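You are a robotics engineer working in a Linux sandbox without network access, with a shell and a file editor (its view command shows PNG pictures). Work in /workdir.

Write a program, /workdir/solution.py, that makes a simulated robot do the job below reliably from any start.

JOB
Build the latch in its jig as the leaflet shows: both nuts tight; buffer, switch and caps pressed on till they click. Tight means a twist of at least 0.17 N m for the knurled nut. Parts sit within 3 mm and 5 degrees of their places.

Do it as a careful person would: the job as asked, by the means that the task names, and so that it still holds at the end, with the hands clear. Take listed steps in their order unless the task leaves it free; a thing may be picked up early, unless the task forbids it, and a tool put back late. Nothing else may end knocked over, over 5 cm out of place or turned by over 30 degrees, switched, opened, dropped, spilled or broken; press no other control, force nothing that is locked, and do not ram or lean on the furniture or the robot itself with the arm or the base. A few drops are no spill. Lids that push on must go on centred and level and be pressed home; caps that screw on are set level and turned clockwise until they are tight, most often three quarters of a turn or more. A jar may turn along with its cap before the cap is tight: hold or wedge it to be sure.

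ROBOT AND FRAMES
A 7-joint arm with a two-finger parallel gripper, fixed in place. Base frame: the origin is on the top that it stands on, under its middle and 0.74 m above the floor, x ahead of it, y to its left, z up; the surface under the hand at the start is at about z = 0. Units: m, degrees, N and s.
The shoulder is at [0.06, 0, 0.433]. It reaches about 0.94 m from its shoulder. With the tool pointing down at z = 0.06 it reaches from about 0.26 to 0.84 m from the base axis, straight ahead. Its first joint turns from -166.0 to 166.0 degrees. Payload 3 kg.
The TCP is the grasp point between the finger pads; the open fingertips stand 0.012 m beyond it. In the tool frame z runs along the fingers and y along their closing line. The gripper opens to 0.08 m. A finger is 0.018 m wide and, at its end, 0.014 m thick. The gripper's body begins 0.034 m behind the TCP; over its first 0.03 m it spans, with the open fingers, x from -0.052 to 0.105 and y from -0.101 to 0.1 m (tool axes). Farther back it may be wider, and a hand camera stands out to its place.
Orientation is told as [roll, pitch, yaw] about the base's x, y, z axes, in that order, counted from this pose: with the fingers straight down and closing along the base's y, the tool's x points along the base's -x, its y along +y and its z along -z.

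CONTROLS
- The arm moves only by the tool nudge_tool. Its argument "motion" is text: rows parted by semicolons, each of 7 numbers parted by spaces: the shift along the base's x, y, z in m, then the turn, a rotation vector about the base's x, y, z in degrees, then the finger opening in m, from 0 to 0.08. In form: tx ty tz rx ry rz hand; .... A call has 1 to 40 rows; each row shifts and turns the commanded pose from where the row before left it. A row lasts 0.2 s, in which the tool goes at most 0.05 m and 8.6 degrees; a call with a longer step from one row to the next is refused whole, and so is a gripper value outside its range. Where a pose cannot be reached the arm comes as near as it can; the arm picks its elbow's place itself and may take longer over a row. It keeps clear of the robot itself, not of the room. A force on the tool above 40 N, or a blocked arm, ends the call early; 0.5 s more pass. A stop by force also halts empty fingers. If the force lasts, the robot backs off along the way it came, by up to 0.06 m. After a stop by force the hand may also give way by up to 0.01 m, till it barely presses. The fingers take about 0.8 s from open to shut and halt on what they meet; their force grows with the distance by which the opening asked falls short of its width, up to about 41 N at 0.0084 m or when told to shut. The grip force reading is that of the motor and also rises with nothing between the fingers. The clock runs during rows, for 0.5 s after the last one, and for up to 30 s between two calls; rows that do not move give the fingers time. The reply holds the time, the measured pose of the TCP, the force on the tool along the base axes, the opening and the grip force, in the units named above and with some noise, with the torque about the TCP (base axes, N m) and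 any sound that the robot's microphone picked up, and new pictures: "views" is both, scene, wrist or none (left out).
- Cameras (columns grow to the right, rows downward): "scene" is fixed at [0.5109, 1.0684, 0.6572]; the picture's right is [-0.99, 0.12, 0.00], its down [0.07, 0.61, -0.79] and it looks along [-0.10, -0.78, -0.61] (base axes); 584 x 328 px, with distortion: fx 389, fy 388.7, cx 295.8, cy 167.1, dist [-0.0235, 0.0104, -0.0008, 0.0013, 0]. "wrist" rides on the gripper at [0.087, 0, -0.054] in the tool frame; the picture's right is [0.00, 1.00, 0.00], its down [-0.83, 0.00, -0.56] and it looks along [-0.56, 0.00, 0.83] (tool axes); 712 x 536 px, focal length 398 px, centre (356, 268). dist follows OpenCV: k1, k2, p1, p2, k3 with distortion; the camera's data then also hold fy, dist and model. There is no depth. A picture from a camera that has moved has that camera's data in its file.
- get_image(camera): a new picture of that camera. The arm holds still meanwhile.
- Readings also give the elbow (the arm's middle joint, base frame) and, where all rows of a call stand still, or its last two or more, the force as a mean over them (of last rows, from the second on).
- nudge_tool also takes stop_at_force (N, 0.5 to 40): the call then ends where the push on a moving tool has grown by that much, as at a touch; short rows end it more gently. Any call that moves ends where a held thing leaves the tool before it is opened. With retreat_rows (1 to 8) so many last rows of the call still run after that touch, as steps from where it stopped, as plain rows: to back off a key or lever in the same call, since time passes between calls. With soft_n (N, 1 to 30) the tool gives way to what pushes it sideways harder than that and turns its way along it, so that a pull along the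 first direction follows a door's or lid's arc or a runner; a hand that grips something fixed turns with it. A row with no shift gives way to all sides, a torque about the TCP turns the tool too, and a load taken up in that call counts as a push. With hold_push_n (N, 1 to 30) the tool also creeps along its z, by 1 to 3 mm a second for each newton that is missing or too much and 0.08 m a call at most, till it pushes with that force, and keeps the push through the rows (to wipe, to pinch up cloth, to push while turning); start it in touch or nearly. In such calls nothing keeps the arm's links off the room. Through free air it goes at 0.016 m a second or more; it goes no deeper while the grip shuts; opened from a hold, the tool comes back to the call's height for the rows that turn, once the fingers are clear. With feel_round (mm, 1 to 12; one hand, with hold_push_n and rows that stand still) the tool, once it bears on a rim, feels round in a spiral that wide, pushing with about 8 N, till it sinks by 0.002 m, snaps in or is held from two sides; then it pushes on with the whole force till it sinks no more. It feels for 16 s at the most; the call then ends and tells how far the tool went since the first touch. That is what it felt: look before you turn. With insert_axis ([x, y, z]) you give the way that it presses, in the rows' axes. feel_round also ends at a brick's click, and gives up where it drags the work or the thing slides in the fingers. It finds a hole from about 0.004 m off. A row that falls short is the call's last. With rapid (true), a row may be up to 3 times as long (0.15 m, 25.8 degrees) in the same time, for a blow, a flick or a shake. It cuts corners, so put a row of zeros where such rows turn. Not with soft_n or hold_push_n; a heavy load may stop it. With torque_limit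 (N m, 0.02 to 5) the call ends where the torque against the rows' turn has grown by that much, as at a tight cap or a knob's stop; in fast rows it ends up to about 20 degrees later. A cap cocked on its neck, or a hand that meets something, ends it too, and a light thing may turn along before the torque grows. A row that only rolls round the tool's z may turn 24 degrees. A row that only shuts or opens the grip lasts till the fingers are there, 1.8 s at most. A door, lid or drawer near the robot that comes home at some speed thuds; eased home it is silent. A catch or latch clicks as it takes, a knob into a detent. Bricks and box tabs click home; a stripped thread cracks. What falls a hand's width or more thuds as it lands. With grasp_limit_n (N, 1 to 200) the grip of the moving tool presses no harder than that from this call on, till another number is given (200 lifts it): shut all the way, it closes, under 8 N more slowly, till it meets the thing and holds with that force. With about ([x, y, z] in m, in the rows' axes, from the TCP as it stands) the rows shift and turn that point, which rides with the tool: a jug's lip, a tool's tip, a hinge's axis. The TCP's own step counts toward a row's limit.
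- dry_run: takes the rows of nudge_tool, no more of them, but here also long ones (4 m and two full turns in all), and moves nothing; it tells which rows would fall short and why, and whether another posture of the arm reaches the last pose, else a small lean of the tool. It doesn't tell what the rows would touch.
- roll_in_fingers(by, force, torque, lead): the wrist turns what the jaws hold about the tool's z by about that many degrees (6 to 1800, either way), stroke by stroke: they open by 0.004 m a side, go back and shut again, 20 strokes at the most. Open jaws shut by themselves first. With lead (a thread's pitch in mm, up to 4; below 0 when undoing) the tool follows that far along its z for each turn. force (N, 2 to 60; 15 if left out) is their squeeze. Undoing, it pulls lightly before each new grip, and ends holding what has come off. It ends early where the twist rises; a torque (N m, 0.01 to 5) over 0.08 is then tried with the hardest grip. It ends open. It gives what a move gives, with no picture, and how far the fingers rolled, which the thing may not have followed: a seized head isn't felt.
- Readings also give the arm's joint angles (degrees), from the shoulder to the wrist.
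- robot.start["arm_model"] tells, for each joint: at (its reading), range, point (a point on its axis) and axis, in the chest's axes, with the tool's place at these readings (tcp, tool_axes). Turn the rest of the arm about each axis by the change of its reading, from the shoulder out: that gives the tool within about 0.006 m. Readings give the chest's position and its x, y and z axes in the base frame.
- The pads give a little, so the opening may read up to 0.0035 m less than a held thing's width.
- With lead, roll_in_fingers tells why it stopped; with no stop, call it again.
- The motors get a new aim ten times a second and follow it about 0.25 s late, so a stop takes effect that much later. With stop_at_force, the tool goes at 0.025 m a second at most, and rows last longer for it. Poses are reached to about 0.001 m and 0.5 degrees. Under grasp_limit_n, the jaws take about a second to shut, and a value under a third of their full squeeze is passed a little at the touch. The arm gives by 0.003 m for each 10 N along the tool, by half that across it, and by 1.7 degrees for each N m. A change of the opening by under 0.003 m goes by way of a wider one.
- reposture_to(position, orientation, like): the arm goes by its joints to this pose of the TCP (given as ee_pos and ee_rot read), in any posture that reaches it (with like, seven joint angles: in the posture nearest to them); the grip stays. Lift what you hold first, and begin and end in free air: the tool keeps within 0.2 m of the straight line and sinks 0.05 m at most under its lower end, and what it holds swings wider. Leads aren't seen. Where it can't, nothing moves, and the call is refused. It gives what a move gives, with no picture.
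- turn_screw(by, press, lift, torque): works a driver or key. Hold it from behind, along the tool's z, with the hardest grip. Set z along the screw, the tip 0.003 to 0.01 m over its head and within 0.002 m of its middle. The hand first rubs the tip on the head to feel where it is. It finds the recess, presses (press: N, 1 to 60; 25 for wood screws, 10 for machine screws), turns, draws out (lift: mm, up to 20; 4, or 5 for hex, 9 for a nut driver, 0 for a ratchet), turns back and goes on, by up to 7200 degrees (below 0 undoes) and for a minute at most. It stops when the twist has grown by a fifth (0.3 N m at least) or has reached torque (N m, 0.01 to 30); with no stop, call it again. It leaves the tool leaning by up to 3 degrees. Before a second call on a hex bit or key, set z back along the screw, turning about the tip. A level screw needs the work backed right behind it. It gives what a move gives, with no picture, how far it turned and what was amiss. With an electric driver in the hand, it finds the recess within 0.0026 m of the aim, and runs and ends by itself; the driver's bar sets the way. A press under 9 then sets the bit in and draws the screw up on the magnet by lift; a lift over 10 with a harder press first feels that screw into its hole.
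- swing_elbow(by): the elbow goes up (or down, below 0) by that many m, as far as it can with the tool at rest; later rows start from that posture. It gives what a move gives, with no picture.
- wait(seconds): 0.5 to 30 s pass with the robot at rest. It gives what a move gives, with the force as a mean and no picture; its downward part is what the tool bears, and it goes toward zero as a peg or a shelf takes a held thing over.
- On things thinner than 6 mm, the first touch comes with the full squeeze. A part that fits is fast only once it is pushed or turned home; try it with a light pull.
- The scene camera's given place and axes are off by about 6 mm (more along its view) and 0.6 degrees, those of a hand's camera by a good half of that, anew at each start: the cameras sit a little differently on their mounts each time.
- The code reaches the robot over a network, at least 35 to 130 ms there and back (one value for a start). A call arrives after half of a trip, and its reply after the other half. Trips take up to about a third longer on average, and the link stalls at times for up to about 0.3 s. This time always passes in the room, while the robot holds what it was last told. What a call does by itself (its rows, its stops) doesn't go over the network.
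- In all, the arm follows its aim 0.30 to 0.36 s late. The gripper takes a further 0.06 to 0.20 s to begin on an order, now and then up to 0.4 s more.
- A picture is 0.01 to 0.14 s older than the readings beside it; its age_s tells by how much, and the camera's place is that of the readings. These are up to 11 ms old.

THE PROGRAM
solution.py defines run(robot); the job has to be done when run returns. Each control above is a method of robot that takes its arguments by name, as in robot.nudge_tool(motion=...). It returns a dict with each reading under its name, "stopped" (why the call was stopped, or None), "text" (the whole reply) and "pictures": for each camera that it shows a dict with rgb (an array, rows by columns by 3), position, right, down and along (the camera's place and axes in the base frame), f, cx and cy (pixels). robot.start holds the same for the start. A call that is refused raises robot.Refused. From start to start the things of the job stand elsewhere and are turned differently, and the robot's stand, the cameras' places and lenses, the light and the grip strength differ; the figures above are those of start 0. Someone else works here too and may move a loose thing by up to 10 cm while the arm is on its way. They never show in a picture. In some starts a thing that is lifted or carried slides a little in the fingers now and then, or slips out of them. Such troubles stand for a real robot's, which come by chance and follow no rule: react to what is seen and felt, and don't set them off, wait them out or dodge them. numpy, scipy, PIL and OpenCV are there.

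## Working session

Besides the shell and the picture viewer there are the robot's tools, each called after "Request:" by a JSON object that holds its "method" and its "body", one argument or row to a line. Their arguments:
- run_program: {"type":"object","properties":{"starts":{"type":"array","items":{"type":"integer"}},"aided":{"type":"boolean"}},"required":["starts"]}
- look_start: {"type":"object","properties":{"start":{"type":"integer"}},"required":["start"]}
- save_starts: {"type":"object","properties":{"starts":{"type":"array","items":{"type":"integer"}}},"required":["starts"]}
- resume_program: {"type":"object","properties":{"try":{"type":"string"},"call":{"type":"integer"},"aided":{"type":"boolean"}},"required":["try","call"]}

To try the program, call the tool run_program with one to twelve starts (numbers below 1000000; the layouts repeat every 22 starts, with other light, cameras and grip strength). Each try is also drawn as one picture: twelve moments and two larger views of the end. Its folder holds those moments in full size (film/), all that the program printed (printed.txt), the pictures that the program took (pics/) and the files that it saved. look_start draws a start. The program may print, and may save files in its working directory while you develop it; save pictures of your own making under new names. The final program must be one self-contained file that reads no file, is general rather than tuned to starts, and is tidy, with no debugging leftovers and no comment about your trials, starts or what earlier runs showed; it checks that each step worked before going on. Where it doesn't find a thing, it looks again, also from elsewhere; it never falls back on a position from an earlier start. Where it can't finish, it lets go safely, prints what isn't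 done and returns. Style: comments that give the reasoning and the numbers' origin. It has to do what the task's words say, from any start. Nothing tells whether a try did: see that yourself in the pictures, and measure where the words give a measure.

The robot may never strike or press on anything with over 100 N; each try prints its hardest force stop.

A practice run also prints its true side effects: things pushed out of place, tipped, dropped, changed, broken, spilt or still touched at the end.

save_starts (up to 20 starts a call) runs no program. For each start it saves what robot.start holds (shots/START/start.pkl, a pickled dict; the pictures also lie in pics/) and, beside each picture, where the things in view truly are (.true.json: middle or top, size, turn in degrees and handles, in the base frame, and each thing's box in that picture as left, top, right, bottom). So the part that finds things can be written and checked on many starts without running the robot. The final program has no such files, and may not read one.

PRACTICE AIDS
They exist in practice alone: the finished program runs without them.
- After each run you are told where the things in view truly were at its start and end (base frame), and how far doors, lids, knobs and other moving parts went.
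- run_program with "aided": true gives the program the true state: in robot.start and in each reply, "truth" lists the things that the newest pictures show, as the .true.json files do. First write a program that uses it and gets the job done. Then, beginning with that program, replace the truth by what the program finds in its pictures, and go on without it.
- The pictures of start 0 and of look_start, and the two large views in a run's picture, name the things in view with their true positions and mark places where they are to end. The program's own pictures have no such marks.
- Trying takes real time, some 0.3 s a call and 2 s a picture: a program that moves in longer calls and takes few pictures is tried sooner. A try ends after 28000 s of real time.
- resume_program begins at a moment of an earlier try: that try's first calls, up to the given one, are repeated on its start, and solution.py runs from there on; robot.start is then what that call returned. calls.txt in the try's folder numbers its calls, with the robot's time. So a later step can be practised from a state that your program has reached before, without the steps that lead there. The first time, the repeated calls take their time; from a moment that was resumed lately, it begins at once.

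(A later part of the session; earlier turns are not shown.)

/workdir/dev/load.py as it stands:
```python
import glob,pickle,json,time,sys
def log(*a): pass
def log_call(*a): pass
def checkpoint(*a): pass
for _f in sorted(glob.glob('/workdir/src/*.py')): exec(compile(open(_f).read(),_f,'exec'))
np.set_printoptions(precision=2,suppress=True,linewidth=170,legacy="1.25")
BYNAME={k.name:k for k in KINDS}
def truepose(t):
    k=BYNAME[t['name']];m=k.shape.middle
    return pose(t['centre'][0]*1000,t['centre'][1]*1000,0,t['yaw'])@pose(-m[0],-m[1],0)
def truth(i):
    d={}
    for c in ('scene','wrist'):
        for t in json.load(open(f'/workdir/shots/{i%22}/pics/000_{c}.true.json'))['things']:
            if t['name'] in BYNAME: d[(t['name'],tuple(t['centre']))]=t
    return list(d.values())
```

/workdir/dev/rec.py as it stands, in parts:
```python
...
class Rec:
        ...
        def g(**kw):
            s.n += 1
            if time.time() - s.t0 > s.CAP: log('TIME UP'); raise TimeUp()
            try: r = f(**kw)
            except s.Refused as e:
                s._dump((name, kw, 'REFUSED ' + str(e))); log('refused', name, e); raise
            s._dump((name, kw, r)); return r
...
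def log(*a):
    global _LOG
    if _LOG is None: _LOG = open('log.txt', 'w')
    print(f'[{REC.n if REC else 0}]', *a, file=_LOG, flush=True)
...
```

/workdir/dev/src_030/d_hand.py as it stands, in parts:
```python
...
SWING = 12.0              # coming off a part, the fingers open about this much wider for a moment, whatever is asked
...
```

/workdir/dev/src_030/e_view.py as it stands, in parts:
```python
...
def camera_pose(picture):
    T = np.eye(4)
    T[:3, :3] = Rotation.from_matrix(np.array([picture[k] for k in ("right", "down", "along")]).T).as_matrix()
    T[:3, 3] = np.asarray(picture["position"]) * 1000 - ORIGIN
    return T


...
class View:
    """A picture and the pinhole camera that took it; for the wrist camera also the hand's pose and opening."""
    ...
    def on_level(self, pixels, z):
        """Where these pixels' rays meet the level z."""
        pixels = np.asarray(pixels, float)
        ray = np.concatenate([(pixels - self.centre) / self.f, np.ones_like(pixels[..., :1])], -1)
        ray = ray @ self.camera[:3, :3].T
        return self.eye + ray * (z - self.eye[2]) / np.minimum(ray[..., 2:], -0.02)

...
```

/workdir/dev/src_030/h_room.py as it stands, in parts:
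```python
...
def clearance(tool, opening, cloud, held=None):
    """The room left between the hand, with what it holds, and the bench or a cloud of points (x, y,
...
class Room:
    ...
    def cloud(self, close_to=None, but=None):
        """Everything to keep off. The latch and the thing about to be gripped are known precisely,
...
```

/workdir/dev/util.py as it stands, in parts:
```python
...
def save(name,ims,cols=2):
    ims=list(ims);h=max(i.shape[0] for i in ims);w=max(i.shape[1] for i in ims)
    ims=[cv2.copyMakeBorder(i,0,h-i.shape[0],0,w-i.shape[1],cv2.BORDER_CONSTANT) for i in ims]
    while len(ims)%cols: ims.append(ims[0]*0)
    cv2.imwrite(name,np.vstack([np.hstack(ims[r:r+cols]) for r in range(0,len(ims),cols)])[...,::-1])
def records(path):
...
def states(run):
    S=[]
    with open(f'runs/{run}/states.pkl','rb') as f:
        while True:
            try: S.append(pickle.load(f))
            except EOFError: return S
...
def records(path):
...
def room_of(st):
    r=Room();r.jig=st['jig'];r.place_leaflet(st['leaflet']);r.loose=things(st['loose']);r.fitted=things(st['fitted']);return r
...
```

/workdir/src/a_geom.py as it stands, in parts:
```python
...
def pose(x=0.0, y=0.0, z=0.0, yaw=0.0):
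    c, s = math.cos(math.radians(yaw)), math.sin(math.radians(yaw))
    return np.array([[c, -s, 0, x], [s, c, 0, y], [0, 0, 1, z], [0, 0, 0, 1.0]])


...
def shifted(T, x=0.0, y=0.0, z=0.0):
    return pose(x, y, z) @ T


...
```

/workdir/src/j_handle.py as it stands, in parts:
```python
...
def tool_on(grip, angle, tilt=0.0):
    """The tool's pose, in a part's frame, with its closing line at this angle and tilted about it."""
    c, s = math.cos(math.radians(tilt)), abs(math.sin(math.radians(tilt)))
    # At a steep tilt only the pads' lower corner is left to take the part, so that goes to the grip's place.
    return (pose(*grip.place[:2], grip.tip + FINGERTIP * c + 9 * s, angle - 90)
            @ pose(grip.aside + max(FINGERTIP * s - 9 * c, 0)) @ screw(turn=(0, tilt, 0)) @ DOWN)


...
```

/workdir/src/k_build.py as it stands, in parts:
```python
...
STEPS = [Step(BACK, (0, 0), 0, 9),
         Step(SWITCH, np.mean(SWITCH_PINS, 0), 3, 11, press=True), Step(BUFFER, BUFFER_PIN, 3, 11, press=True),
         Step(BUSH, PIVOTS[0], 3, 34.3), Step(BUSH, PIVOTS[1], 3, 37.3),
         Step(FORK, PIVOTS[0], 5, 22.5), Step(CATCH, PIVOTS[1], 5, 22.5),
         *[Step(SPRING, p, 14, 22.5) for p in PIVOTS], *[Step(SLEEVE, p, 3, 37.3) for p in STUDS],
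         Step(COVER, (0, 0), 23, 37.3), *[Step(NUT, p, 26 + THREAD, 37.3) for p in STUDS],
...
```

```bash
cd /workdir; cat > /tmp/a.py <<'E'
exec(open('/workdir/dev/util.py').read())
import re,collections
rows=[]
for d in sorted(glob.glob('runs/03[1-4]*')+glob.glob('runs/02[6-9]*')):
    try: R=records(d)
    except Exception as e: continue
    L=open(d+'/log.txt').read().splitlines()
    for j,l in enumerate(L):
        m=re.match(r'\[(\d+)\] felt .*height (\S+)',l)
        if m:
            i=int(m[1]);r=R[i][2]
            kind=next(x for x in L[j::-1] if 'checkpoint seat' in x).split('seat ')[1]
            h0=next(x for x in L[j::-1] if 'seat err' in x).split('height ')[1]
            rows.append((kind,float(h0),float(m[2]),'T' if not r['stopped'] else 'ok' if 'sank and' in r['stopped'] else r['stopped'][17:50]))
D=collections.defaultdict(list)
for k,*x in sorted(rows): D[k].append('%.1f>%.1f %s'%tuple(x))
for k in D: print(k,len(D[k]),'; '.join(D[k]))
E
OMP_NUM_THREADS=1 python3 /tmp/a.py | cut -c1-900; cat dev/main_mech.py dev/mk_state.py build.sh
```

```text
back plate 15 2.6>-0.2 ok; 2.8>-0.1 ok; 3.5>0.3 ok; 4.3>0.3 T; 4.5>-0.2 T; 6.1>-0.2 ok; 7.2>0.2 ok; 7.6>-0.1 ok; 7.6>0.3 ok; 7.6>0.3 ok; 7.7>0.4 ok; 7.9>0.1 ok; 8.1>0.2 ok; 8.2>-0.1 ok; 8.2>0.0 ok
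coil spring 3 7.5>-0.2 ok; 7.8>-0.4 ok; 8.0>0.0 ok
cover plate 10 6.0>-0.4 T; 7.5>-0.3 T; 10.2>0.5 T; 12.3>-0.5 T; 13.2>-0.4 T; 13.8>0.4 T; 14.0>-0.2 ok; 14.1>0.1 ok; 14.3>0.5 T; 14.4>0.1 ok
flanged bush 30 11.3>-0.4 T; 18.7>0.1 ok; 29.1>-0.4 ok; 29.4>-0.1 ok; 29.6>-0.3 ok; 29.8>0.1 ok; 29.9>-2.7 ok; 30.0>-0.2 ok; 30.2>19.7 ok; 30.4>-0.3 ok; 30.5>-0.1 ok; 30.5>19.7 ok; 30.5>19.8 ok; 30.6>0.1 ok; 31.0>19.6 ok; 31.2>19.7 ok; 31.4>-1.1 ok; 31.4>19.9 ok; 32.7>-0.3 ok; 32.9>-0.4 ok; 33.4>-0.3 ok; 33.4>0.2 ok; 33.4>0.3 ok; 33.5>-0.2 ok; 33.6>0.1 ok; 33.7>-0.0 ok; 33.9>0.6 ok; 34.0>0.2 ok; 34.3>-0.4 ok; 36.1>29.0 ok
forked claw 9 6.7>1.6 ok; 9.7>1.2 T; 16.6>1.7 T; 17.3>1.2 ok; 17.7>1.1 ok; 17.8>1.4 ok; 18.0>1.6 ok; 18.3>2.6 ok; 18.5>1.4 ok
knurled nut 18 3.2>-0.2 ok; 3.6>-0.3 ok; 3.6>-0.1 ok; 3.7>-0.3 ok; 3.7>-0.1 ok; 3.7>0.0 ok; 3.8>0.2 T; 4.1>-0.8 ok; 4.1>-0.1 ok; 4.2>-1.2 ok; 4.3>-2.4 ok; 4.3>-0.1 ok; 4.3>0.3 ok; 4.4>-0.2 ok; 4.5>-0.7 ok; 4.5>0.1 ok; 5.1>-0.6 ok; 5.6>0.3 ok
pawl 3 17.1>-0.9 ok; 17.3>-0.5 ok; 17.8>7.0 ok
push cap 21 6.1>-0.1 ok; 6.1>0.2 ok; 6.5>0.1 ok; 6.5>0.4 ok; 6.6>0.5 ok; 6.6>0.6 ok; 6.8>-2.9 ok; 6.9>-0.1 ok; 6.9>0.6 ok; 7.0>0.3 ok; 7.0>0.4 ok; 7.1>0.1 ok; 7.1>0.3 ok; 7.1>1.0 ok; 7.2>0.2 ok; 7.3>0.6 ok; 7.4>0.4 ok; 7.5>0.2 ok; 7.5>0.5 ok; 7.5>0.7 ok; 7.6>0.4 ok
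release lever 5 5.2>-1.0 T; 10.0>0.3 ok; 11.3>0.1 ok; 11.3>0.3 ok; 11.6>-0.1 ok
rubber buffer 18 6.0>-1.0 ok; 6.3>-0.9 ok; 6.5>-0.7 ok; 6.6>-1.1 ok; 6.6>-0.4 ok; 6.6>-0.4 ok; 6.6>-0.1 ok; 6.8>3.7 ok; 6.9>-1.0 ok; 7.0>-1.0 ok; 7.2>-0.6 ok; 7.3>-1.7 ok; 7.3>-0.5 ok; 7.3>-0.5 ok; 7.4>-1.5 ok; 7.7>0.1 ok; 7.7>0.3 ok; 7.8>-0.3 ok
sensor switch 14 6.9>-0.0 ok; 7.0>0.1 ok; 7.1>0.3 ok; 7.2>0.3 ok; 7.4>-0.0 ok; 7.5>0.2 ok; 7.5>0.3 ok; 7.7>0.3 ok; 7.8>0.4 ok; 7.9>-0.1 ok; 8.0>0.2 ok; 8.1>0.1 ok; 8.1>0.5 ok; 8.4>0.3 ok
spacer sleeve 17 16.6>-0.2 ok; 20.8>-0.3 ok; 32.3>-0.6 ok; 32.7>-0.0 ok; 32.8>-0.8 ok; 32.8>0.3 ok; 32.9>-0.0 ok; 33.0>-0.2 ok; 33.0>-0.2 ok; 33.0>-0.0 ok; 33.0>0.4 ok; 33.2>0.5 ok; 33.3>0.4 ok; 33.4>0.1 ok; 33.5>-0.3 ok; 33.5>0.2 ok; 34.3>-0.2 ok
def run(robot):
    try: s=begin(robot)
    except Trouble as e: log('GAVE UP survey',e); print('gave up',e); return
    try: s.build()
    except Trouble as e: log('GAVE UP',e); print('gave up',e)
    except TimeUp: return
    except Exception: log('CRASH',traceback.format_exc()); print('CRASH'); return
    else: log('DONE',s.arm.reply['time'])
    s.withdraw()
import pickle,sys,base64,zlib
run,call=sys.argv[1],int(sys.argv[2])
S=[]
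with open(f'runs/{run}/states.pkl','rb') as f:
    while True:
        try: S.append(pickle.load(f))
        except EOFError: break
print([(n,t) for n,t,_ in S])
d=[s for n,t,s in S if n==call][-1]
open('dev/state.py','w').write(f'STATE=pickle.loads(zlib.decompress(base64.b64decode({base64.b64encode(zlib.compress(pickle.dumps(d)))!r})))\n')
#!/bin/bash
# build.sh [dev files...]
cd /workdir
python3 - "$@" <<'PY'
import glob,sys
parts=[open(f).read().strip('\n') for f in sorted(glob.glob('src/*.py'))+sys.argv[1:]]
open('solution.py','w').write('\n\n\n'.join(parts)+'\n')
PY
python3 -m py_compile solution.py && wc -l solution.py
```

```bash
cd /workdir; cp solution.py /tmp/solution_034.py; cat > solution.py <<'E'
def show(tag, r):
    print(tag, r['time'], r['ee_pos'], r['force'], r['wrist_torque'], r['stopped'], [l for l in r['text'].splitlines() if 'mean' in l or 'went' in l or 'gave' in l])
def run(robot):
    show('start', robot.start)
    still = lambda n, w=0: '; '.join([f'0 0 0 0 0 0 {w}'] * n)
    show('soft', robot.nudge_tool(motion=still(5), soft_n=1))
    show('soft', robot.nudge_tool(motion=still(5), soft_n=1))
    show('plain', robot.nudge_tool(motion=still(3)))
    show('open', robot.nudge_tool(motion=still(1, 0.0161)))
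    show('rise', robot.nudge_tool(motion='0 0 0.002 0 0 0 0.0161; 0 0 0.002 0 0 0 0.0161'))
    show('rise', robot.nudge_tool(motion='; '.join(['0 0 0.009 0 0 0 0.0161'] * 6), views='wrist'))
E
```

```text
(no output)
```

Request:
{"method": "resume_program", "body": {
  "try": "034_start63",
  "call": 125
}}

```text
start 63: the program ran to its end; ended at 294 s after 6 calls; force stops 0; side effects: none; picture: runs/036_start63/film.png
truly, at the start (base frame, m): back plate middle [0.773, 0.267, 0.019], turned -116.0 degrees; forked claw middle [0.222, -0.088, 0.005], turned 23.0 degrees; pawl middle [0.433, 0.253, 0.014], turned 143.0 degrees; flanged bush middle [0.669, 0.153, 0.01], turned -4.0 degrees; coil spring middle [0.321, 0.163, 0.004], turned 165.0 degrees; spacer sleeve middle [0.844, 0.119, 0.01], turned -30.0 degrees; flanged bush middle [0.57, 0.375, 0.01], turned -95.0 degrees; coil spring middle [0.583, 0.01, 0.004], turned 150.0 degrees; spacer sleeve middle [0.673, 0.326, 0.01], turned 169.0 degrees; cover plate middle [0.45, -0.009, 0.01], turned -157.0 degrees; release lever middle [0.332, -0.146, 0.011], turned 162.0 degrees; rubber buffer middle [0.642, 0.273, 0.008], turned 87.0 degrees; sensor switch middle [0.652, 0.442, 0.008], turned 124.0 degrees; knurled nut middle [0.372, 0.064, 0.008], turned 32.0 degrees; push cap middle [0.726, 0.329, 0.007], turned -136.0 degrees; knurled nut middle [0.324, -0.055, 0.008], turned -172.0 degrees
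truly, at the end (base frame, m): back plate middle [0.552, 0.153, 0.044], turned -136.0 degrees; pawl middle [0.433, 0.253, 0.014], turned 143.0 degrees; flanged bush middle [0.669, 0.153, 0.01], turned -4.0 degrees; coil spring middle [0.321, 0.163, 0.004], turned 165.0 degrees; spacer sleeve middle [0.844, 0.119, 0.01], turned -30.0 degrees; flanged bush middle [0.574, 0.171, 0.041], turned 9.0 degrees; spacer sleeve middle [0.673, 0.326, 0.01], turned 169.0 degrees; rubber buffer middle [0.567, 0.144, 0.037], turned 83.0 degrees; sensor switch middle [0.581, 0.205, 0.041], turned 43.0 degrees; push cap middle [0.726, 0.329, 0.007], turned -136.0 degrees; push cap middle [0.482, 0.345, 0.007], turned -113.0 degrees; leaflet middle [0.685, -0.143, 0.133], turned -151.0 degrees
start 283.6 [0.5729, 0.175, 0.0428] [-2.0, 12.3, 7.2] [0.03, 0.03, 0.01] None ['mean force: [-1.3, 0.53, 6.99]', 'the tool went since the first touch: [-0.0005, -0.0002, -0.0003]']
soft 285.4 [0.573, 0.175, 0.0428] [-2.8, 11.4, 7.3] [0.01, 0.05, -0.05] None ['mean force: [-3.01, 11.46, 6.77]']
soft 287.1 [0.573, 0.175, 0.0428] [-3.0, 11.1, 7.0] [0.06, 0.04, -0.03] None ['mean force: [-2.88, 11.57, 6.69]']
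plain 288.5 [0.573, 0.175, 0.0428] [-3.1, 11.5, 6.6] [0.08, 0.03, -0.01] None ['mean force: [-2.84, 11.55, 6.66]']
open 291.0 [0.5736, 0.1749, 0.0417] [3.2, 0.7, -3.7] [0.06, -0.14, 0.04] None ['mean force: [3.88, 0.67, -2.79]']
rise 292.2 [0.5736, 0.1715, 0.0425] [1.9, 7.9, -3.1] [0.08, 0.03, 0.08] None []
rise 294.2 [0.5731, 0.1702, 0.098] [-0.3, -0.6, -0.8] [0.0, 0.0, 0.0] None []
```

```bash
cd /workdir; cat > solution.py <<'E'
import numpy as np
def show(tag, r):
    print(tag, r['time'], r['ee_pos'], r['force'], r['wrist_torque'], r['stopped'], [l for l in r['text'].splitlines() if 'mean' in l or 'went' in l or 'gave' in l])
    return r
def run(robot):
    r = show('start', robot.start)
    still = lambda n, w=0: '; '.join([f'0 0 0 0 0 0 {w}'] * n)
    for _ in range(8):
        f = np.array(r['force'][:2])
        if np.linalg.norm(f) < 2: break
        d = np.rint(f / np.abs(f).max() * max(1, 0.2 * np.abs(f).max())) / 1000
        r = show(f'shift {d}', robot.nudge_tool(motion=f'{d[0]} {d[1]} 0 0 0 0 0; ' + still(2)))
    show('open', robot.nudge_tool(motion=still(1, 0.0161)))
    show('rise', robot.nudge_tool(motion='0 0 0.002 0 0 0 0.0161; 0 0 0.002 0 0 0 0.0161'))
    show('rise', robot.nudge_tool(motion='; '.join(['0 0 0.009 0 0 0 0.0161'] * 6), views='wrist'))
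E
```

```text
(no output)
```

Request:
{"method": "resume_program", "body": {
  "try": "034_start63",
  "call": 125
}}

```text
start 63: the program ran to its end; ended at 299 s after 10 calls; force stops 0; side effects: none; picture: runs/037_start63/film.png
truly, at the start (base frame, m): back plate middle [0.773, 0.267, 0.019], turned -116.0 degrees; forked claw middle [0.222, -0.088, 0.005], turned 23.0 degrees; pawl middle [0.433, 0.253, 0.014], turned 143.0 degrees; flanged bush middle [0.669, 0.153, 0.01], turned -4.0 degrees; coil spring middle [0.321, 0.163, 0.004], turned 165.0 degrees; spacer sleeve middle [0.844, 0.119, 0.01], turned -30.0 degrees; flanged bush middle [0.57, 0.375, 0.01], turned -95.0 degrees; coil spring middle [0.583, 0.01, 0.004], turned 150.0 degrees; spacer sleeve middle [0.673, 0.326, 0.01], turned 169.0 degrees; cover plate middle [0.45, -0.009, 0.01], turned -157.0 degrees; release lever middle [0.332, -0.146, 0.011], turned 162.0 degrees; rubber buffer middle [0.642, 0.273, 0.008], turned 87.0 degrees; sensor switch middle [0.652, 0.442, 0.008], turned 124.0 degrees; knurled nut middle [0.372, 0.064, 0.008], turned 32.0 degrees; push cap middle [0.726, 0.329, 0.007], turned -136.0 degrees; knurled nut middle [0.324, -0.055, 0.008], turned -172.0 degrees
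truly, at the end (base frame, m): back plate middle [0.552, 0.155, 0.039], turned -135.0 degrees; pawl middle [0.433, 0.253, 0.014], turned 143.0 degrees; flanged bush middle [0.669, 0.153, 0.01], turned -4.0 degrees; coil spring middle [0.321, 0.163, 0.004], turned 165.0 degrees; spacer sleeve middle [0.844, 0.119, 0.01], turned -30.0 degrees; flanged bush middle [0.573, 0.173, 0.033], turned 10.0 degrees; coil spring middle [0.583, 0.01, 0.004], turned 150.0 degrees; spacer sleeve middle [0.673, 0.326, 0.01], turned 169.0 degrees; rubber buffer middle [0.566, 0.146, 0.031], turned 84.0 degrees; sensor switch middle [0.579, 0.207, 0.031], turned 45.0 degrees; push cap middle [0.726, 0.329, 0.007], turned -136.0 degrees; push cap middle [0.482, 0.345, 0.007], turned -113.0 degrees; leaflet middle [0.685, -0.143, 0.133], turned -151.0 degrees
start 283.6 [0.5729, 0.175, 0.0428] [-2.0, 12.3, 7.2] [0.03, 0.03, 0.01] None ['mean force: [-1.3, 0.53, 6.99]', 'the tool went since the first touch: [-0.0005, -0.0002, -0.0003]']
shift [-0.     0.002] 285.0 [0.5731, 0.175, 0.0428] [-5.9, 7.2, 8.9] [-0.01, 0.05, -0.06] None ['mean force: [-5.81, 7.65, 8.27]']
shift [-0.001  0.001] 286.3 [0.5731, 0.175, 0.0428] [-1.9, 6.9, 6.8] [-0.01, 0.05, 0.01] None ['mean force: [-2.94, 6.82, 7.3]']
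shift [-0.     0.001] 287.7 [0.573, 0.1751, 0.0428] [0.2, 5.0, 7.0] [-0.05, 0.06, -0.02] None ['mean force: [-1.48, 5.49, 7.06]']
shift [0.    0.001] 289.1 [0.5731, 0.1751, 0.0428] [-2.2, 2.6, 7.1] [0.03, -0.03, 0.03] None ['mean force: [-1.83, 2.49, 7.78]']
shift [-0.001  0.001] 290.5 [0.573, 0.1751, 0.0428] [1.6, -1.3, 6.2] [-0.03, 0.02, 0.04] None ['mean force: [0.49, -0.65, 7.18]']
shift [ 0.001 -0.001] 291.9 [0.5731, 0.1752, 0.0428] [-2.9, -0.9, 8.6] [-0.02, 0.01, -0.02] None ['mean force: [-2.9, -0.86, 8.33]']
shift [-0.001 -0.   ] 293.3 [0.5731, 0.1752, 0.0428] [-0.1, 0.2, 6.9] [-0.01, 0.06, -0.01] None ['mean force: [-1.01, 0.44, 7.27]']
open 295.4 [0.5735, 0.1749, 0.0418] [2.7, -0.3, -2.6] [-0.02, -0.1, 0.02] None ['mean force: [3.46, 0.39, -2.74]']
rise 296.5 [0.5729, 0.1749, 0.042] [9.2, 5.2, -8.6] [0.1, -0.28, -0.05] None []
rise 298.5 [0.5712, 0.1747, 0.0989] [-0.1, -0.1, -0.5] [0.01, -0.01, 0.01] None []
```

```bash
cd /workdir; cat src/d_hand.py; cat > /tmp/a.py <<'E'
exec(open('/workdir/dev/util.py').read())
S=states('034_start66')
st=[s for n,t,s in S if t=='coil spring'][-1]
full=room_of(st)
for idx in (3,4,7,8):
    step=STEPS[idx];room=room_of(st);room.fitted=full.fitted[:idx];room.loose=[]
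    goal=room.fitted[0].at@pose(*step.place,step.level);cloud=room.cloud();g=step.kind.grips[0]
    print(step.kind.name,step.place)
    for early in (0,g.early/2,g.early):
      for op in (0,4,SWING):
        print(early,op,' '.join('%4.1f'%min(9.9,clearance(shifted(goal@tool_on(g,a),z=early),g.width+op,cloud)) for a in range(0,180,10)))
E
OMP_NUM_THREADS=1 python3 /tmp/a.py; grep -h -B3 -A6 "checkpoint seat flanged" runs/034_start6[4-8]/log.txt | grep -E "over|felt|placed fl" | cut -c1-100
```

```text
# ---------------------------------------------------------------------------------------------
# The hand, as boxes in the tool frame (z along the fingers). The fingers and the first 30 mm of
# the body follow the data sheet; the rest is measured from scene pictures.
# ---------------------------------------------------------------------------------------------

FINGERTIP = 12.0          # how far the fingertips stand beyond the TCP
WIDEST = 80.0
SWING = 12.0              # coming off a part, the fingers open about this much wider for a moment, whatever is asked
DOWN = np.diag([-1.0, 1.0, -1.0, 1.0])      # the tool at roll, pitch and yaw 0
BODY = np.array([((-22, -101, -60), (22, 101, -34)), ((-28, -101, -113), (28, 101, -60)),
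                 ((-52, -18, -83), (-28, 18, -44)),                                         # electronics box
                 ((74, -15, -86), (110, 15, -47)), ((28, -12, -104), (84, 12, -68)),        # camera and its arm
                 ((-48, -48, -260), (48, 48, -113)), ((-25, -94, -155), (25, 0, -113))])    # flange and guiding grip
# A finger is a tip block and a bar that slants outward from it: (inner y, outer y, upper z, lower z).
FINGER = [(0, 14.3, -6, FINGERTIP), (8, 18, -11, -6), (11, 21.5, -17, -11), (14, 26, -24, -17), (18, 30, -34, -24)]


def finger_boxes(opening):
    w = opening / 2
    return np.array([((-9, min(side * (w + a), side * (w + b)), top), (9, max(side * (w + a), side * (w + b)), bottom))
                     for a, b, top, bottom in FINGER for side in (1, -1)])


def hand_boxes(opening):
    return np.vstack([finger_boxes(opening), BODY])


def corners_of(boxes):
    return boxes[..., list(itertools.product((0, 1), repeat=3)), (0, 1, 2)]


def behind_boxes(points, eye, boxes):
    """Which points any of these boxes (same frame) hides from the eye."""
    way = eye - points
    way[np.abs(way) < 1e-6] = 1e-6
    t = (boxes[:, :, None] - points) / way
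    return (np.maximum(t.min(1).max(2), 0) < np.minimum(t.max(1).min(2), 1)).any(0)
flanged bush (-28, 2)
0 0 -0.1 -0.9 -1.7 -0.9 -0.7 -1.1 -1.8  0.3  2.0  3.2  2.0  1.5  1.1  0.2  1.3  1.3  1.6  0.4
0 4 -0.7 -2.2 -3.0 -2.9 -2.7 -3.1 -2.6 -0.4  0.1  1.2  0.0 -0.3  0.1 -1.4 -0.7 -0.3 -0.4 -1.4
0 12.0 -2.9 -4.3 -4.9 -6.5 -6.4 -5.7 -4.1 -3.1 -3.3 -2.8 -3.3 -3.2 -2.5 -3.3 -4.5 -4.1 -4.4 -3.8
4.0 0 -0.1 -0.9 -1.7 -0.9 -0.7 -1.1 -1.8  0.3  2.0  3.2  2.0  1.5  1.2  0.3  1.4  1.9  1.6  0.4
4.0 4 -0.7 -1.5 -3.0 -2.6 -2.4 -2.8 -2.6 -0.4  0.1  1.2  0.0 -0.3  0.1 -0.6 -0.6 -0.1 -0.4 -0.7
4.0 12.0 -0.9 -3.1 -4.1 -4.2 -4.2 -4.2 -4.1 -3.1 -3.3 -2.8 -3.3 -3.2 -2.5 -1.9 -2.3 -2.3 -2.3 -2.3
8 0  1.7  0.0 -0.2 -0.2 -0.2 -0.2 -0.2  0.3  2.0  3.2  2.0  1.5  1.6  2.3  3.3  3.2  3.3  2.9
8 4  1.0 -0.2 -0.2 -0.2 -0.2 -0.2 -0.2 -0.4  0.1  1.2  0.0 -0.3  0.1  0.8  2.1  2.5  2.3  1.8
8 12.0  0.3 -0.2 -0.2 -1.2 -0.5 -1.4 -2.1 -2.1 -2.1 -2.1 -2.1 -2.1 -2.1  0.4  1.7  0.2  0.5  0.6
flanged bush (30, 6)
0 0  3.3  3.3  3.3  1.8 -0.0 -0.9 -1.8 -1.9 -1.6 -0.8 -1.7 -1.8 -1.8 -1.1  0.1  1.8  2.5  3.3
0 4  2.9  3.7  4.1  0.8 -0.9 -2.1 -3.2 -3.3 -3.4 -2.8 -3.5 -3.4 -3.0 -2.2 -0.7  0.9  1.5  2.2
0 12.0 -0.0  1.7  1.7  0.5 -2.6 -4.4 -5.4 -6.4 -6.8 -6.8 -6.8 -6.5 -5.4 -4.6 -2.8 -1.7 -2.1  1.0
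4.0 0  3.2  3.2  3.3  1.8 -0.0 -0.9 -1.8 -1.9 -1.6 -0.8 -1.7 -1.8 -1.8 -1.1  0.1  1.8  3.3  3.3
4.0 4  3.8  4.2  4.4  0.8 -0.9 -2.1 -3.2 -3.3 -3.4 -2.8 -3.5 -3.4 -3.0 -2.2 -0.7  0.9  2.2  2.8
4.0 12.0 -0.0  1.7  4.4  0.5 -2.6 -4.4 -5.4 -6.1 -6.1 -6.1 -6.1 -6.1 -5.4 -4.6 -2.8 -0.8  0.5  1.0
8 0  3.2  3.2  3.3  1.8 -0.0 -0.9 -1.8 -1.9 -1.6 -0.8 -1.7 -1.8 -1.8 -1.1  0.1  1.8  3.3  3.3
8 4  5.0  5.2  4.4  0.8 -0.9 -2.1 -2.1 -2.1 -2.1 -2.1 -2.1 -2.1 -2.1 -2.1 -0.7  0.9  3.8  4.7
8 12.0  1.6  3.3  4.4  0.5 -2.1 -2.1 -2.1 -2.1 -2.1 -2.1 -2.1 -2.1 -2.1 -2.1 -2.1 -0.8  1.2  2.0
coil spring (-28, 2)
0 0 -0.3 -1.6 -3.1 -3.2 -3.2 -3.2 -3.0 -1.0 -0.7  0.2 -0.7 -1.1 -0.8 -0.5 -0.5 -0.2 -0.5 -0.7
0 4 -0.3 -2.4 -3.2 -3.2 -3.2 -3.2 -3.2 -2.6 -2.5 -1.8 -2.5 -2.6 -2.1 -1.3 -1.3 -1.3 -1.3 -1.3
0 12.0 -2.5 -2.4 -3.2 -3.2 -3.5 -3.5 -4.5 -5.1 -5.1 -5.1 -5.1 -5.1 -3.8 -1.3 -1.3 -1.7 -2.5 -2.5
2.5 0  0.6 -0.3 -0.7 -0.7 -0.7 -0.7 -0.8 -1.0 -0.7  0.2 -0.7 -1.1 -0.8  0.4  1.3  1.4  1.3  1.2
2.5 4  0.4 -0.7 -0.7 -0.7 -0.7 -1.1 -2.1 -2.6 -2.5 -1.8 -2.5 -2.6 -2.1  0.4  1.2  0.0  0.8  1.1
2.5 12.0 -1.0 -0.7 -0.7 -3.1 -3.5 -3.5 -2.6 -2.6 -2.6 -2.6 -2.6 -2.6 -2.6  0.4  1.2 -0.8 -1.0 -1.0
5 0  2.2  1.8  1.7  1.8  1.8  0.0 -0.1 -0.1 -0.1  0.2 -0.1 -0.1 -0.1  0.9  2.2  2.2  2.2  2.2
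5 4  2.1  1.8  1.2 -0.2  0.5 -0.1 -0.4 -0.1 -0.1 -0.1 -0.1 -0.1 -0.1  0.8  3.7  1.8  2.4  2.7
5 12.0  0.0  0.8  0.5 -1.0 -1.0 -1.0 -1.0 -0.1 -0.1 -0.1 -0.1 -0.1 -0.1  0.8  3.7 -0.3  0.4  0.8
coil spring (30, 6)
0 0  1.9  1.8 -1.1 -4.3 -6.1 -5.9 -6.1 -4.9 -4.2 -3.8 -4.2 -4.1 -3.7 -2.6 -1.6  0.3  1.9  1.9
0 4  0.9  1.8 -1.1 -4.3 -6.9 -7.3 -7.3 -5.1 -5.1 -5.1 -5.1 -5.1 -5.0 -3.6 -2.4 -0.4  1.5  1.9
0 12.0 -1.1  0.9 -1.1 -4.3 -6.7 -7.3 -6.9 -5.1 -5.1 -5.1 -5.1 -5.1 -5.1 -5.1 -4.0 -1.7 -2.0 -1.1
2.5 0  2.4  1.8 -1.1 -4.3 -6.1 -5.9 -6.1 -4.9 -2.6 -2.6 -2.6 -2.6 -2.6 -2.6 -1.6  0.3  2.3  2.4
2.5 4  2.2  1.8 -1.1 -4.3 -6.9 -7.3 -7.3 -5.0 -2.6 -2.6 -2.6 -2.6 -2.6 -2.6 -2.4 -0.4  2.0  2.6
2.5 12.0  0.1  1.8 -1.1 -4.3 -6.7 -7.3 -6.9 -4.8 -2.6 -2.6 -2.6 -2.6 -2.6 -2.6 -2.6 -1.7 -1.0  0.1
5 0  2.4  1.8 -1.1 -4.3 -6.1 -5.9 -6.1 -4.9 -1.7 -0.1 -0.1 -0.1 -0.1 -0.1 -0.1  0.3  2.3  2.4
5 4  3.6  1.8 -1.1 -4.3 -7.2 -7.3 -7.3 -5.0 -1.7 -0.1 -0.1 -0.1 -0.1 -0.1 -0.1 -0.1  2.7  3.7
5 12.0  2.6  1.8 -1.1 -4.3 -6.7 -7.4 -7.1 -4.8 -1.7 -0.1 -0.1 -0.1 -0.1 -0.1 -0.1 -0.1  1.4  2.4
[100] over [481.53  62.45  42.9   82.54   0.29   0.  ] early 8.0 room 3.2 [46.7, 33.0, 11.4, 135.4, 
[104] felt err (tool axes) [-0.94 -0.15  0.3 ] height -0.3
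[107] placed flanged bush [-0.34  0.12] 35.25 like 0.71 240.1
[116] over [433.56  58.51  42.41 136.51  -0.22  -0.44] early 0.0 room 3.1 [35.6, 30.8, 14.4, 142.4, 
[121] placed flanged bush [-0.11 -0.68] 115.34 like 0.72 277.7
[121] over [567.92  25.45  43.66 -80.33   0.38   0.08] early 8.0 room 2.9 [43.5, 41.4, -15.6, 118.2,
[125] felt err (tool axes) [-0.61  0.42  1.06] height -1.1
[128] placed flanged bush [-1.16  0.24] 109.95 like 0.62 275.6
[137] over [515.48  23.01  43.08 -58.06  -0.07   0.24] early 0.0 room 3.2 [36.1, 35.5, -10.0, 129.5,
[141] felt err (tool axes) [-0.79 -0.18  0.38] height -0.4
[144] placed flanged bush [-0.18  0.59] 140.21 like 0.66 309.4
[99] over [542.83  35.42  43.93 -90.33   0.     0.43] early 8.0 room 3.2 [46.8, 38.0, -9.2, 123.8, 1
[103] felt err (tool axes) [-0.22  0.28  0.32] height -0.3
[106] placed flanged bush [-0.53  0.13] 130.33 like 0.7 216.5
[131] over [486.83  33.89  44.1  -69.09  -0.32  -0.11] early 0.0 room 3.2 [44.0, 32.8, -7.0, 135.3, 
[135] felt err (tool axes) [-0.36  0.16 -0.09] height 0.2
[138] placed flanged bush [-0.3  0.2] 109.84 like 0.73 283.4
[105] over [482.87  62.61  40.31  27.37   0.24  -0.42] early 0.0 room 3.0 [68.0, 32.9, -3.6, 135.9, 
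[109] felt err (tool axes) [-2.26  0.75  0.43] height -0.4
[112] placed flanged bush [-1.17 -0.46] 169.95 like 0.74 251.4
[123] over [435.76  58.47  43.22 -38.37  -0.51  -0.09] early 0.0 room 2.3 [76.7, 30.2, -11.0, 143.1,
[128] placed flanged bush [ 0.6  -0.08] 10.1 like 0.7 290.6
[109] over [504.6   28.82  41.54  71.2   -0.06  -0.31] early 8.0 room 2.4 [37.7, 34.6, -6.6, 131.2, 
[113] felt err (tool axes) [-1.33  0.79 -0.06] height 0.1
[116] placed flanged bush [-0.34 -0.46] -95.13 like 0.7 257.4
[125] over [450.21  26.67  43.42 118.69  -0.36  -0.17] early 0.0 room 3.1 [25.0, 29.9, 1.1, 142.4, -
[129] felt err (tool axes) [-0.5  -0.37 -0.19] height 0.3
[132] placed flanged bush [-0.87 -0.11] 179.8 like 0.68 290.2
```

View /workdir/runs/034_start69/film.png

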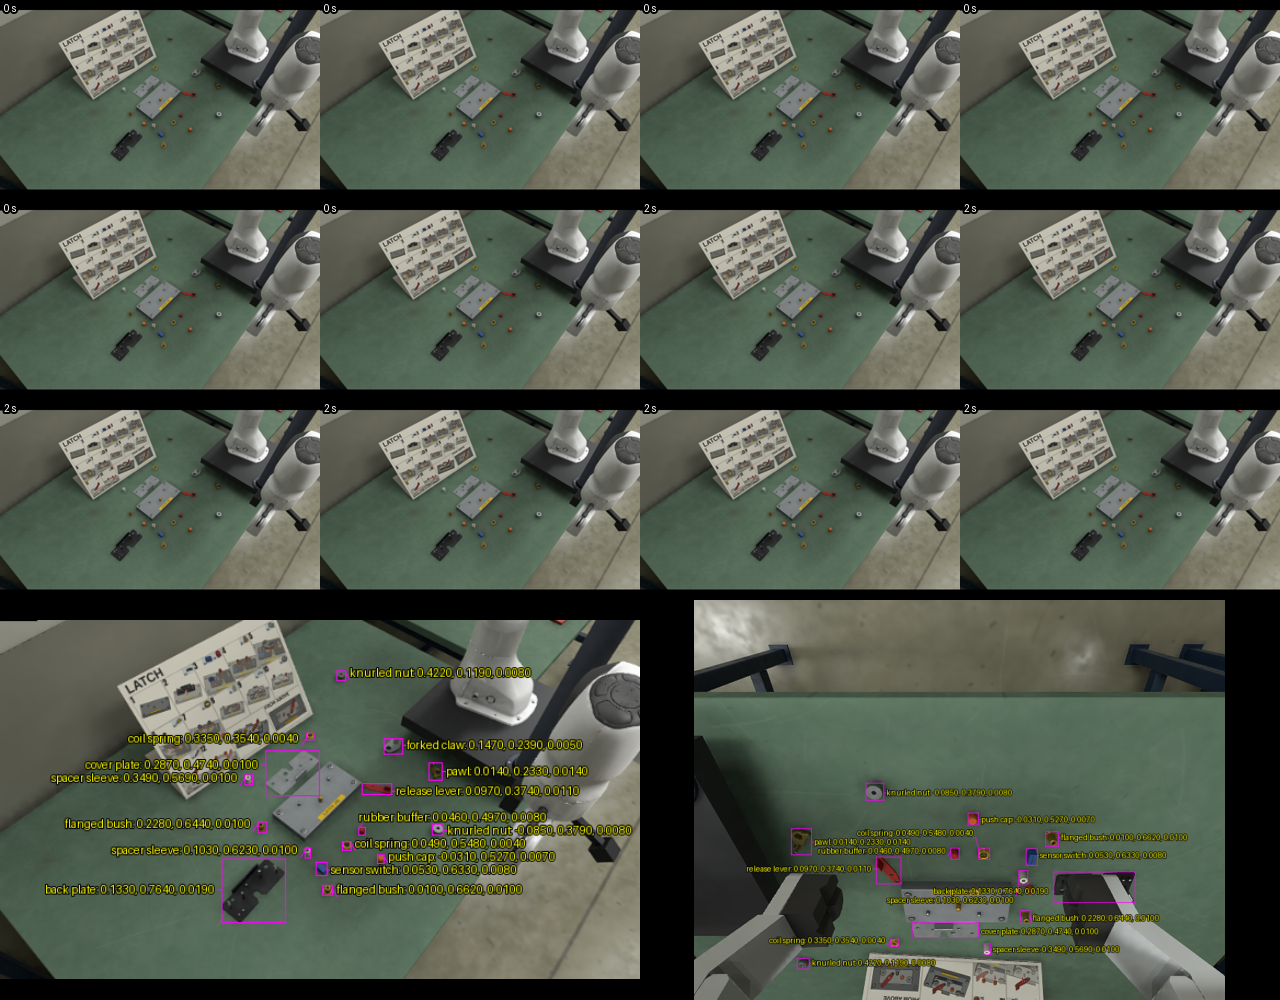

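```bash
cd /workdir; cat > /tmp/a.py <<'E'
exec(open('/workdir/dev/util.py').read())
for i in [3,1015,20,1010,18,1008]:
    T=json.load(open(f'shots/{i}/pics/000_scene.true.json'))['things']
    print(i,[(t['name'][:5],t['centre'][:2]) for t in T if t['name'] in ('pawl','knurled nut','back plate','leaflet')])
E
python3 /tmp/a.py; ls -d runs/*start3 runs/*start25 runs/*start47; for d in runs/*start3 runs/*start25; do echo $d; grep -E "jig|DONE|GAVE|TROUBLE" $d/log.txt | cut -c1-140 | head -5; done
cat > solution.py <<'E'
import numpy as np
def show(tag, r):
    print(tag, r['time'], r['ee_pos'], r['ee_rot'], r['joint angles'], r['elbow'], r['stopped'])
    return r
def run(robot):
    r = show('start', robot.start)
    try: show('swing', robot.swing_elbow(by=0.3))
    except robot.Refused as e: print('refused', e)
    try: show('reposture', robot.reposture_to(position=[0.183,0.402,0.38], orientation=[0,0,73], like=[73,0,0,130,0,50,0]))
    except robot.Refused as e: print('refused', e)
    robot.get_image(camera='scene')
E
```

```text
3 [('back ', [0.133, 0.764]), ('pawl', [0.014, 0.233]), ('knurl', [-0.085, 0.379]), ('knurl', [0.422, 0.119])]
1015 [('back ', [0.133, 0.764]), ('pawl', [0.014, 0.233]), ('knurl', [-0.085, 0.379]), ('knurl', [0.422, 0.119])]
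20 [('back ', [0.353, 0.619]), ('pawl', [0.139, 0.397]), ('knurl', [0.256, 0.164]), ('knurl', [0.245, -0.059])]
1010 [('back ', [0.353, 0.619]), ('pawl', [0.139, 0.397]), ('knurl', [0.256, 0.164]), ('knurl', [0.245, -0.059])]
18 [('back ', [0.834, 0.34]), ('pawl', [0.208, -0.121]), ('knurl', [0.2, 0.02]), ('knurl', [0.471, 0.083])]
1008 [('back ', [0.834, 0.34]), ('knurl', [0.2, 0.02]), ('knurl', [0.471, 0.083])]
runs/011_start3
runs/019_start25
runs/020_start25
runs/021_start25
runs/011_start3
runs/019_start25
[29] jig [180.15 500.01   0.  ] -89.92962906767374 [ 2.21 -2.78  1.14] [ 0.03  0.03 -0.42]
[38] TROUBLE the arm was stopped on its way: stopped in row 1: the held thing left the tool; the commanded pose is now the measured one [159
[99] TROUBLE the rubber buffer did not click [193.2 509.5  43.2] 13.299999999999999
[119] TROUBLE the rubber buffer cannot be brought to its place [ 62.7 479.3  47.1] 13.4
[158] TROUBLE the arm was stopped on its way: stopped in row 8: the held thing left the tool; the commanded pose is now the measured one [15
runs/020_start25
[33] jig [180.16 500.01   0.  ] -89.96566529395443 [ 2.19 -2.95  1.2 ] [ 0.02 -0.01 -0.4 ]
[130] TROUBLE a part slipped out of the fingers [170.1 324.9  90.4] 0.3
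[251] TROUBLE the pawl could not be picked up [ 28.4 243.6  49.7] 12.5
runs/021_start25
[32] jig [180.13 499.96   0.  ] -89.98455665560819 [ 2.12 -2.95  1.21] [-0.    0.01 -0.39]
[268] TROUBLE a part slipped out of the fingers [ 39.4 497.6  48. ] 0.1
[1245] DONE 1813.5ls: cannot access 'runs/*start47': No such file or directory
```

Request:
{"method": "run_program", "body": {
  "starts": [69,1015]
}}

```text
start 69: the program ran to its end; ended at 1 s after 3 calls; force stops 0; side effects: none; picture: runs/038_start69/film.png
truly, at the start (base frame, m): back plate middle [0.133, 0.764, 0.019], turned -87.0 degrees; forked claw middle [0.147, 0.239, 0.005], turned -65.0 degrees; pawl middle [0.014, 0.233, 0.014], turned 120.0 degrees; flanged bush middle [0.01, 0.662, 0.01], turned -176.0 degrees; coil spring middle [0.335, 0.354, 0.004], turned -68.0 degrees; spacer sleeve middle [0.103, 0.623, 0.01], turned 18.0 degrees; flanged bush middle [0.228, 0.644, 0.01], turned 56.0 degrees; coil spring middle [0.049, 0.548, 0.004], turned 116.0 degrees; spacer sleeve middle [0.349, 0.569, 0.01], turned -11.0 degrees; cover plate middle [0.287, 0.474, 0.01], turned 91.0 degrees; release lever middle [0.097, 0.374, 0.011], turned 152.0 degrees; rubber buffer middle [0.046, 0.497, 0.008], turned -35.0 degrees; sensor switch middle [0.053, 0.633, 0.008], turned 178.0 degrees; knurled nut middle [-0.085, 0.379, 0.008], turned 147.0 degrees; push cap middle [-0.031, 0.527, 0.007], turned -102.0 degrees; knurled nut middle [0.422, 0.119, 0.008], turned 55.0 degrees
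truly, at the end (base frame, m): back plate middle [0.133, 0.764, 0.019], turned -87.0 degrees; forked claw middle [0.147, 0.239, 0.005], turned -65.0 degrees; pawl middle [0.014, 0.233, 0.014], turned 120.0 degrees; flanged bush middle [0.01, 0.662, 0.01], turned -176.0 degrees; coil spring middle [0.335, 0.354, 0.004], turned -68.0 degrees; spacer sleeve middle [0.103, 0.623, 0.01], turned 18.0 degrees; flanged bush middle [0.228, 0.644, 0.01], turned 56.0 degrees; coil spring middle [0.049, 0.548, 0.004], turned 116.0 degrees; spacer sleeve middle [0.349, 0.569, 0.01], turned -11.0 degrees; cover plate middle [0.287, 0.474, 0.01], turned 91.0 degrees; release lever middle [0.097, 0.374, 0.011], turned 152.0 degrees; rubber buffer middle [0.046, 0.497, 0.008], turned -35.0 degrees; sensor switch middle [0.053, 0.633, 0.008], turned 178.0 degrees; knurled nut middle [-0.085, 0.379, 0.008], turned 147.0 degrees; push cap middle [-0.031, 0.527, 0.007], turned -102.0 degrees; knurled nut middle [0.422, 0.119, 0.008], turned 55.0 degrees
start 0.0 [-0.242, 0.5048, 0.3269] [0.0, 0.0, 0.1] [9.6, -49.3, 99.2, 113.0, 53.5, 68.5, 87.2] [-0.197, 0.0396, 0.6255] None
swing 1.0 [-0.2418, 0.5049, 0.3269] [0.0, 0.0, 0.0] [9.6, -49.3, 99.2, 113.0, 53.5, 68.5, 87.2] [-0.197, 0.0396, 0.6255] None
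refused it found no way there; nothing moved

start 1015: the program ran to its end; ended at 1 s after 3 calls; force stops 0; side effects: none; picture: runs/038_start1015/film.png
truly, at the start (base frame, m): back plate middle [0.133, 0.764, 0.019], turned -87.0 degrees; forked claw middle [0.147, 0.239, 0.005], turned -65.0 degrees; pawl middle [0.014, 0.233, 0.014], turned 120.0 degrees; flanged bush middle [0.01, 0.662, 0.01], turned -176.0 degrees; coil spring middle [0.335, 0.354, 0.004], turned -68.0 degrees; spacer sleeve middle [0.103, 0.623, 0.01], turned 18.0 degrees; flanged bush middle [0.228, 0.644, 0.01], turned 56.0 degrees; coil spring middle [0.049, 0.548, 0.004], turned 116.0 degrees; spacer sleeve middle [0.349, 0.569, 0.01], turned -11.0 degrees; cover plate middle [0.287, 0.474, 0.01], turned 91.0 degrees; release lever middle [0.097, 0.374, 0.011], turned 152.0 degrees; rubber buffer middle [0.046, 0.497, 0.008], turned -35.0 degrees; sensor switch middle [0.053, 0.633, 0.008], turned 178.0 degrees; knurled nut middle [-0.085, 0.379, 0.008], turned 147.0 degrees; push cap middle [-0.031, 0.527, 0.007], turned -102.0 degrees; knurled nut middle [0.422, 0.119, 0.008], turned 55.0 degrees
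truly, at the end (base frame, m): back plate middle [0.133, 0.764, 0.019], turned -87.0 degrees; forked claw middle [0.147, 0.239, 0.005], turned -65.0 degrees; pawl middle [0.014, 0.233, 0.014], turned 120.0 degrees; flanged bush middle [0.01, 0.662, 0.01], turned -176.0 degrees; coil spring middle [0.335, 0.354, 0.004], turned -68.0 degrees; spacer sleeve middle [0.103, 0.623, 0.01], turned 18.0 degrees; flanged bush middle [0.228, 0.644, 0.01], turned 56.0 degrees; coil spring middle [0.049, 0.548, 0.004], turned 116.0 degrees; spacer sleeve middle [0.349, 0.569, 0.01], turned -11.0 degrees; cover plate middle [0.287, 0.474, 0.01], turned 91.0 degrees; release lever middle [0.097, 0.374, 0.011], turned 152.0 degrees; rubber buffer middle [0.046, 0.497, 0.008], turned -35.0 degrees; sensor switch middle [0.053, 0.633, 0.008], turned 178.0 degrees; knurled nut middle [-0.085, 0.379, 0.008], turned 147.0 degrees; push cap middle [-0.031, 0.527, 0.007], turned -102.0 degrees; knurled nut middle [0.422, 0.119, 0.008], turned 55.0 degrees
start 0.0 [-0.0866, 0.3245, 0.2758] [0.0, 0.0, 0.1] [46.8, -49.2, 75.6, 158.3, 60.4, 57.4, 71.9] [-0.1525, -0.1103, 0.6552] None
swing 1.1 [-0.0865, 0.3245, 0.2758] [0.0, 0.0, 0.1] [47.9, -46.4, 74.6, 158.6, 58.3, 55.1, 73.2] [-0.1422, -0.1043, 0.668] None
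refused it found no way there; nothing moved
```

```bash
cd /workdir; cat > /tmp/a.py <<'E'
exec(open('/workdir/dev/util.py').read())
ims=[]
for i in [1015,3,1010,0]:
    s=pickle.load(open(f'shots/{i}/start.pkl','rb'));p=s['pictures']['scene'];v=View(p,camera_pose(p))
    im=cv2.resize(v.rgb,None,fx=1.3,fy=1.3);ims.append(im);print(i,p['position'],p['along'])
save('pics/t4.png',ims,2)
R=records('034_start69');p=dict(R[0][2]['pictures']['scene']);p['rgb']=cv2.imread(p['file'])[...,::-1]
v=View(p,camera_pose(p));print(v.eye,v.on_level(np.array([940/2,272/2]),104),v.on_level(np.array([[925/2,272/2],[955/2,272/2]]),104))
print(R[0][2]['arm_model'])
E
OMP_NUM_THREADS=1 python3 /tmp/a.py
```

```text
1015 [-0.34  1.17  0.7 ] [ 0.47 -0.66 -0.59]
3 [-0.26  1.15  0.79] [ 0.37 -0.62 -0.69]
1010 [0.03 1.   0.7 ] [ 0.2  -0.72 -0.67]
0 [0.51 1.07 0.66] [-0.1  -0.78 -0.61]
[-233.7  976.7  949.1] [-133.01  178.07  104.  ] [[-118.51  190.5   104.  ]
 [-147.5   165.64  104.  ]]
{'at': [9.59, -49.27, 99.24, 113.01, 53.52, 68.46, 87.16], 'range': [[-164.0, 164.0], [-99.0, 99.0], [-164.0, 164.0], [6.0, 174.0], [-164.0, 164.0], [-33.0, 179.0], [-209.0, 119.0]], 'point': [[0.06, 0.0, 0.0], [0.06, 0.0, 0.0], [-0.1761, -0.0399, 0.2062], [-0.1982, 0.039, 0.1962], [-0.2461, 0.417, 0.1009], [-0.2461, 0.417, 0.1009], [-0.2418, 0.5049, -0.0061]], 'axis': [[0.0, 0.0, 1.0], [-0.1666, 0.986, 0.0], [-0.7472, -0.1262, 0.6525], [-0.6083, -0.2657, -0.7479], [0.0456, 0.9291, -0.3671], [-0.9988, 0.049, 0.0], [0.0, 0.0001, -1.0]], 'slides': [False, False, False, False, False, False, False], 'tcp': [-0.2418, 0.5049, -0.1061], 'tool_axes': [[-1.0, -0.0006, 0.0], [-0.0006, 1.0, 0.0001], [0.0, 0.0001, -1.0]]}
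```

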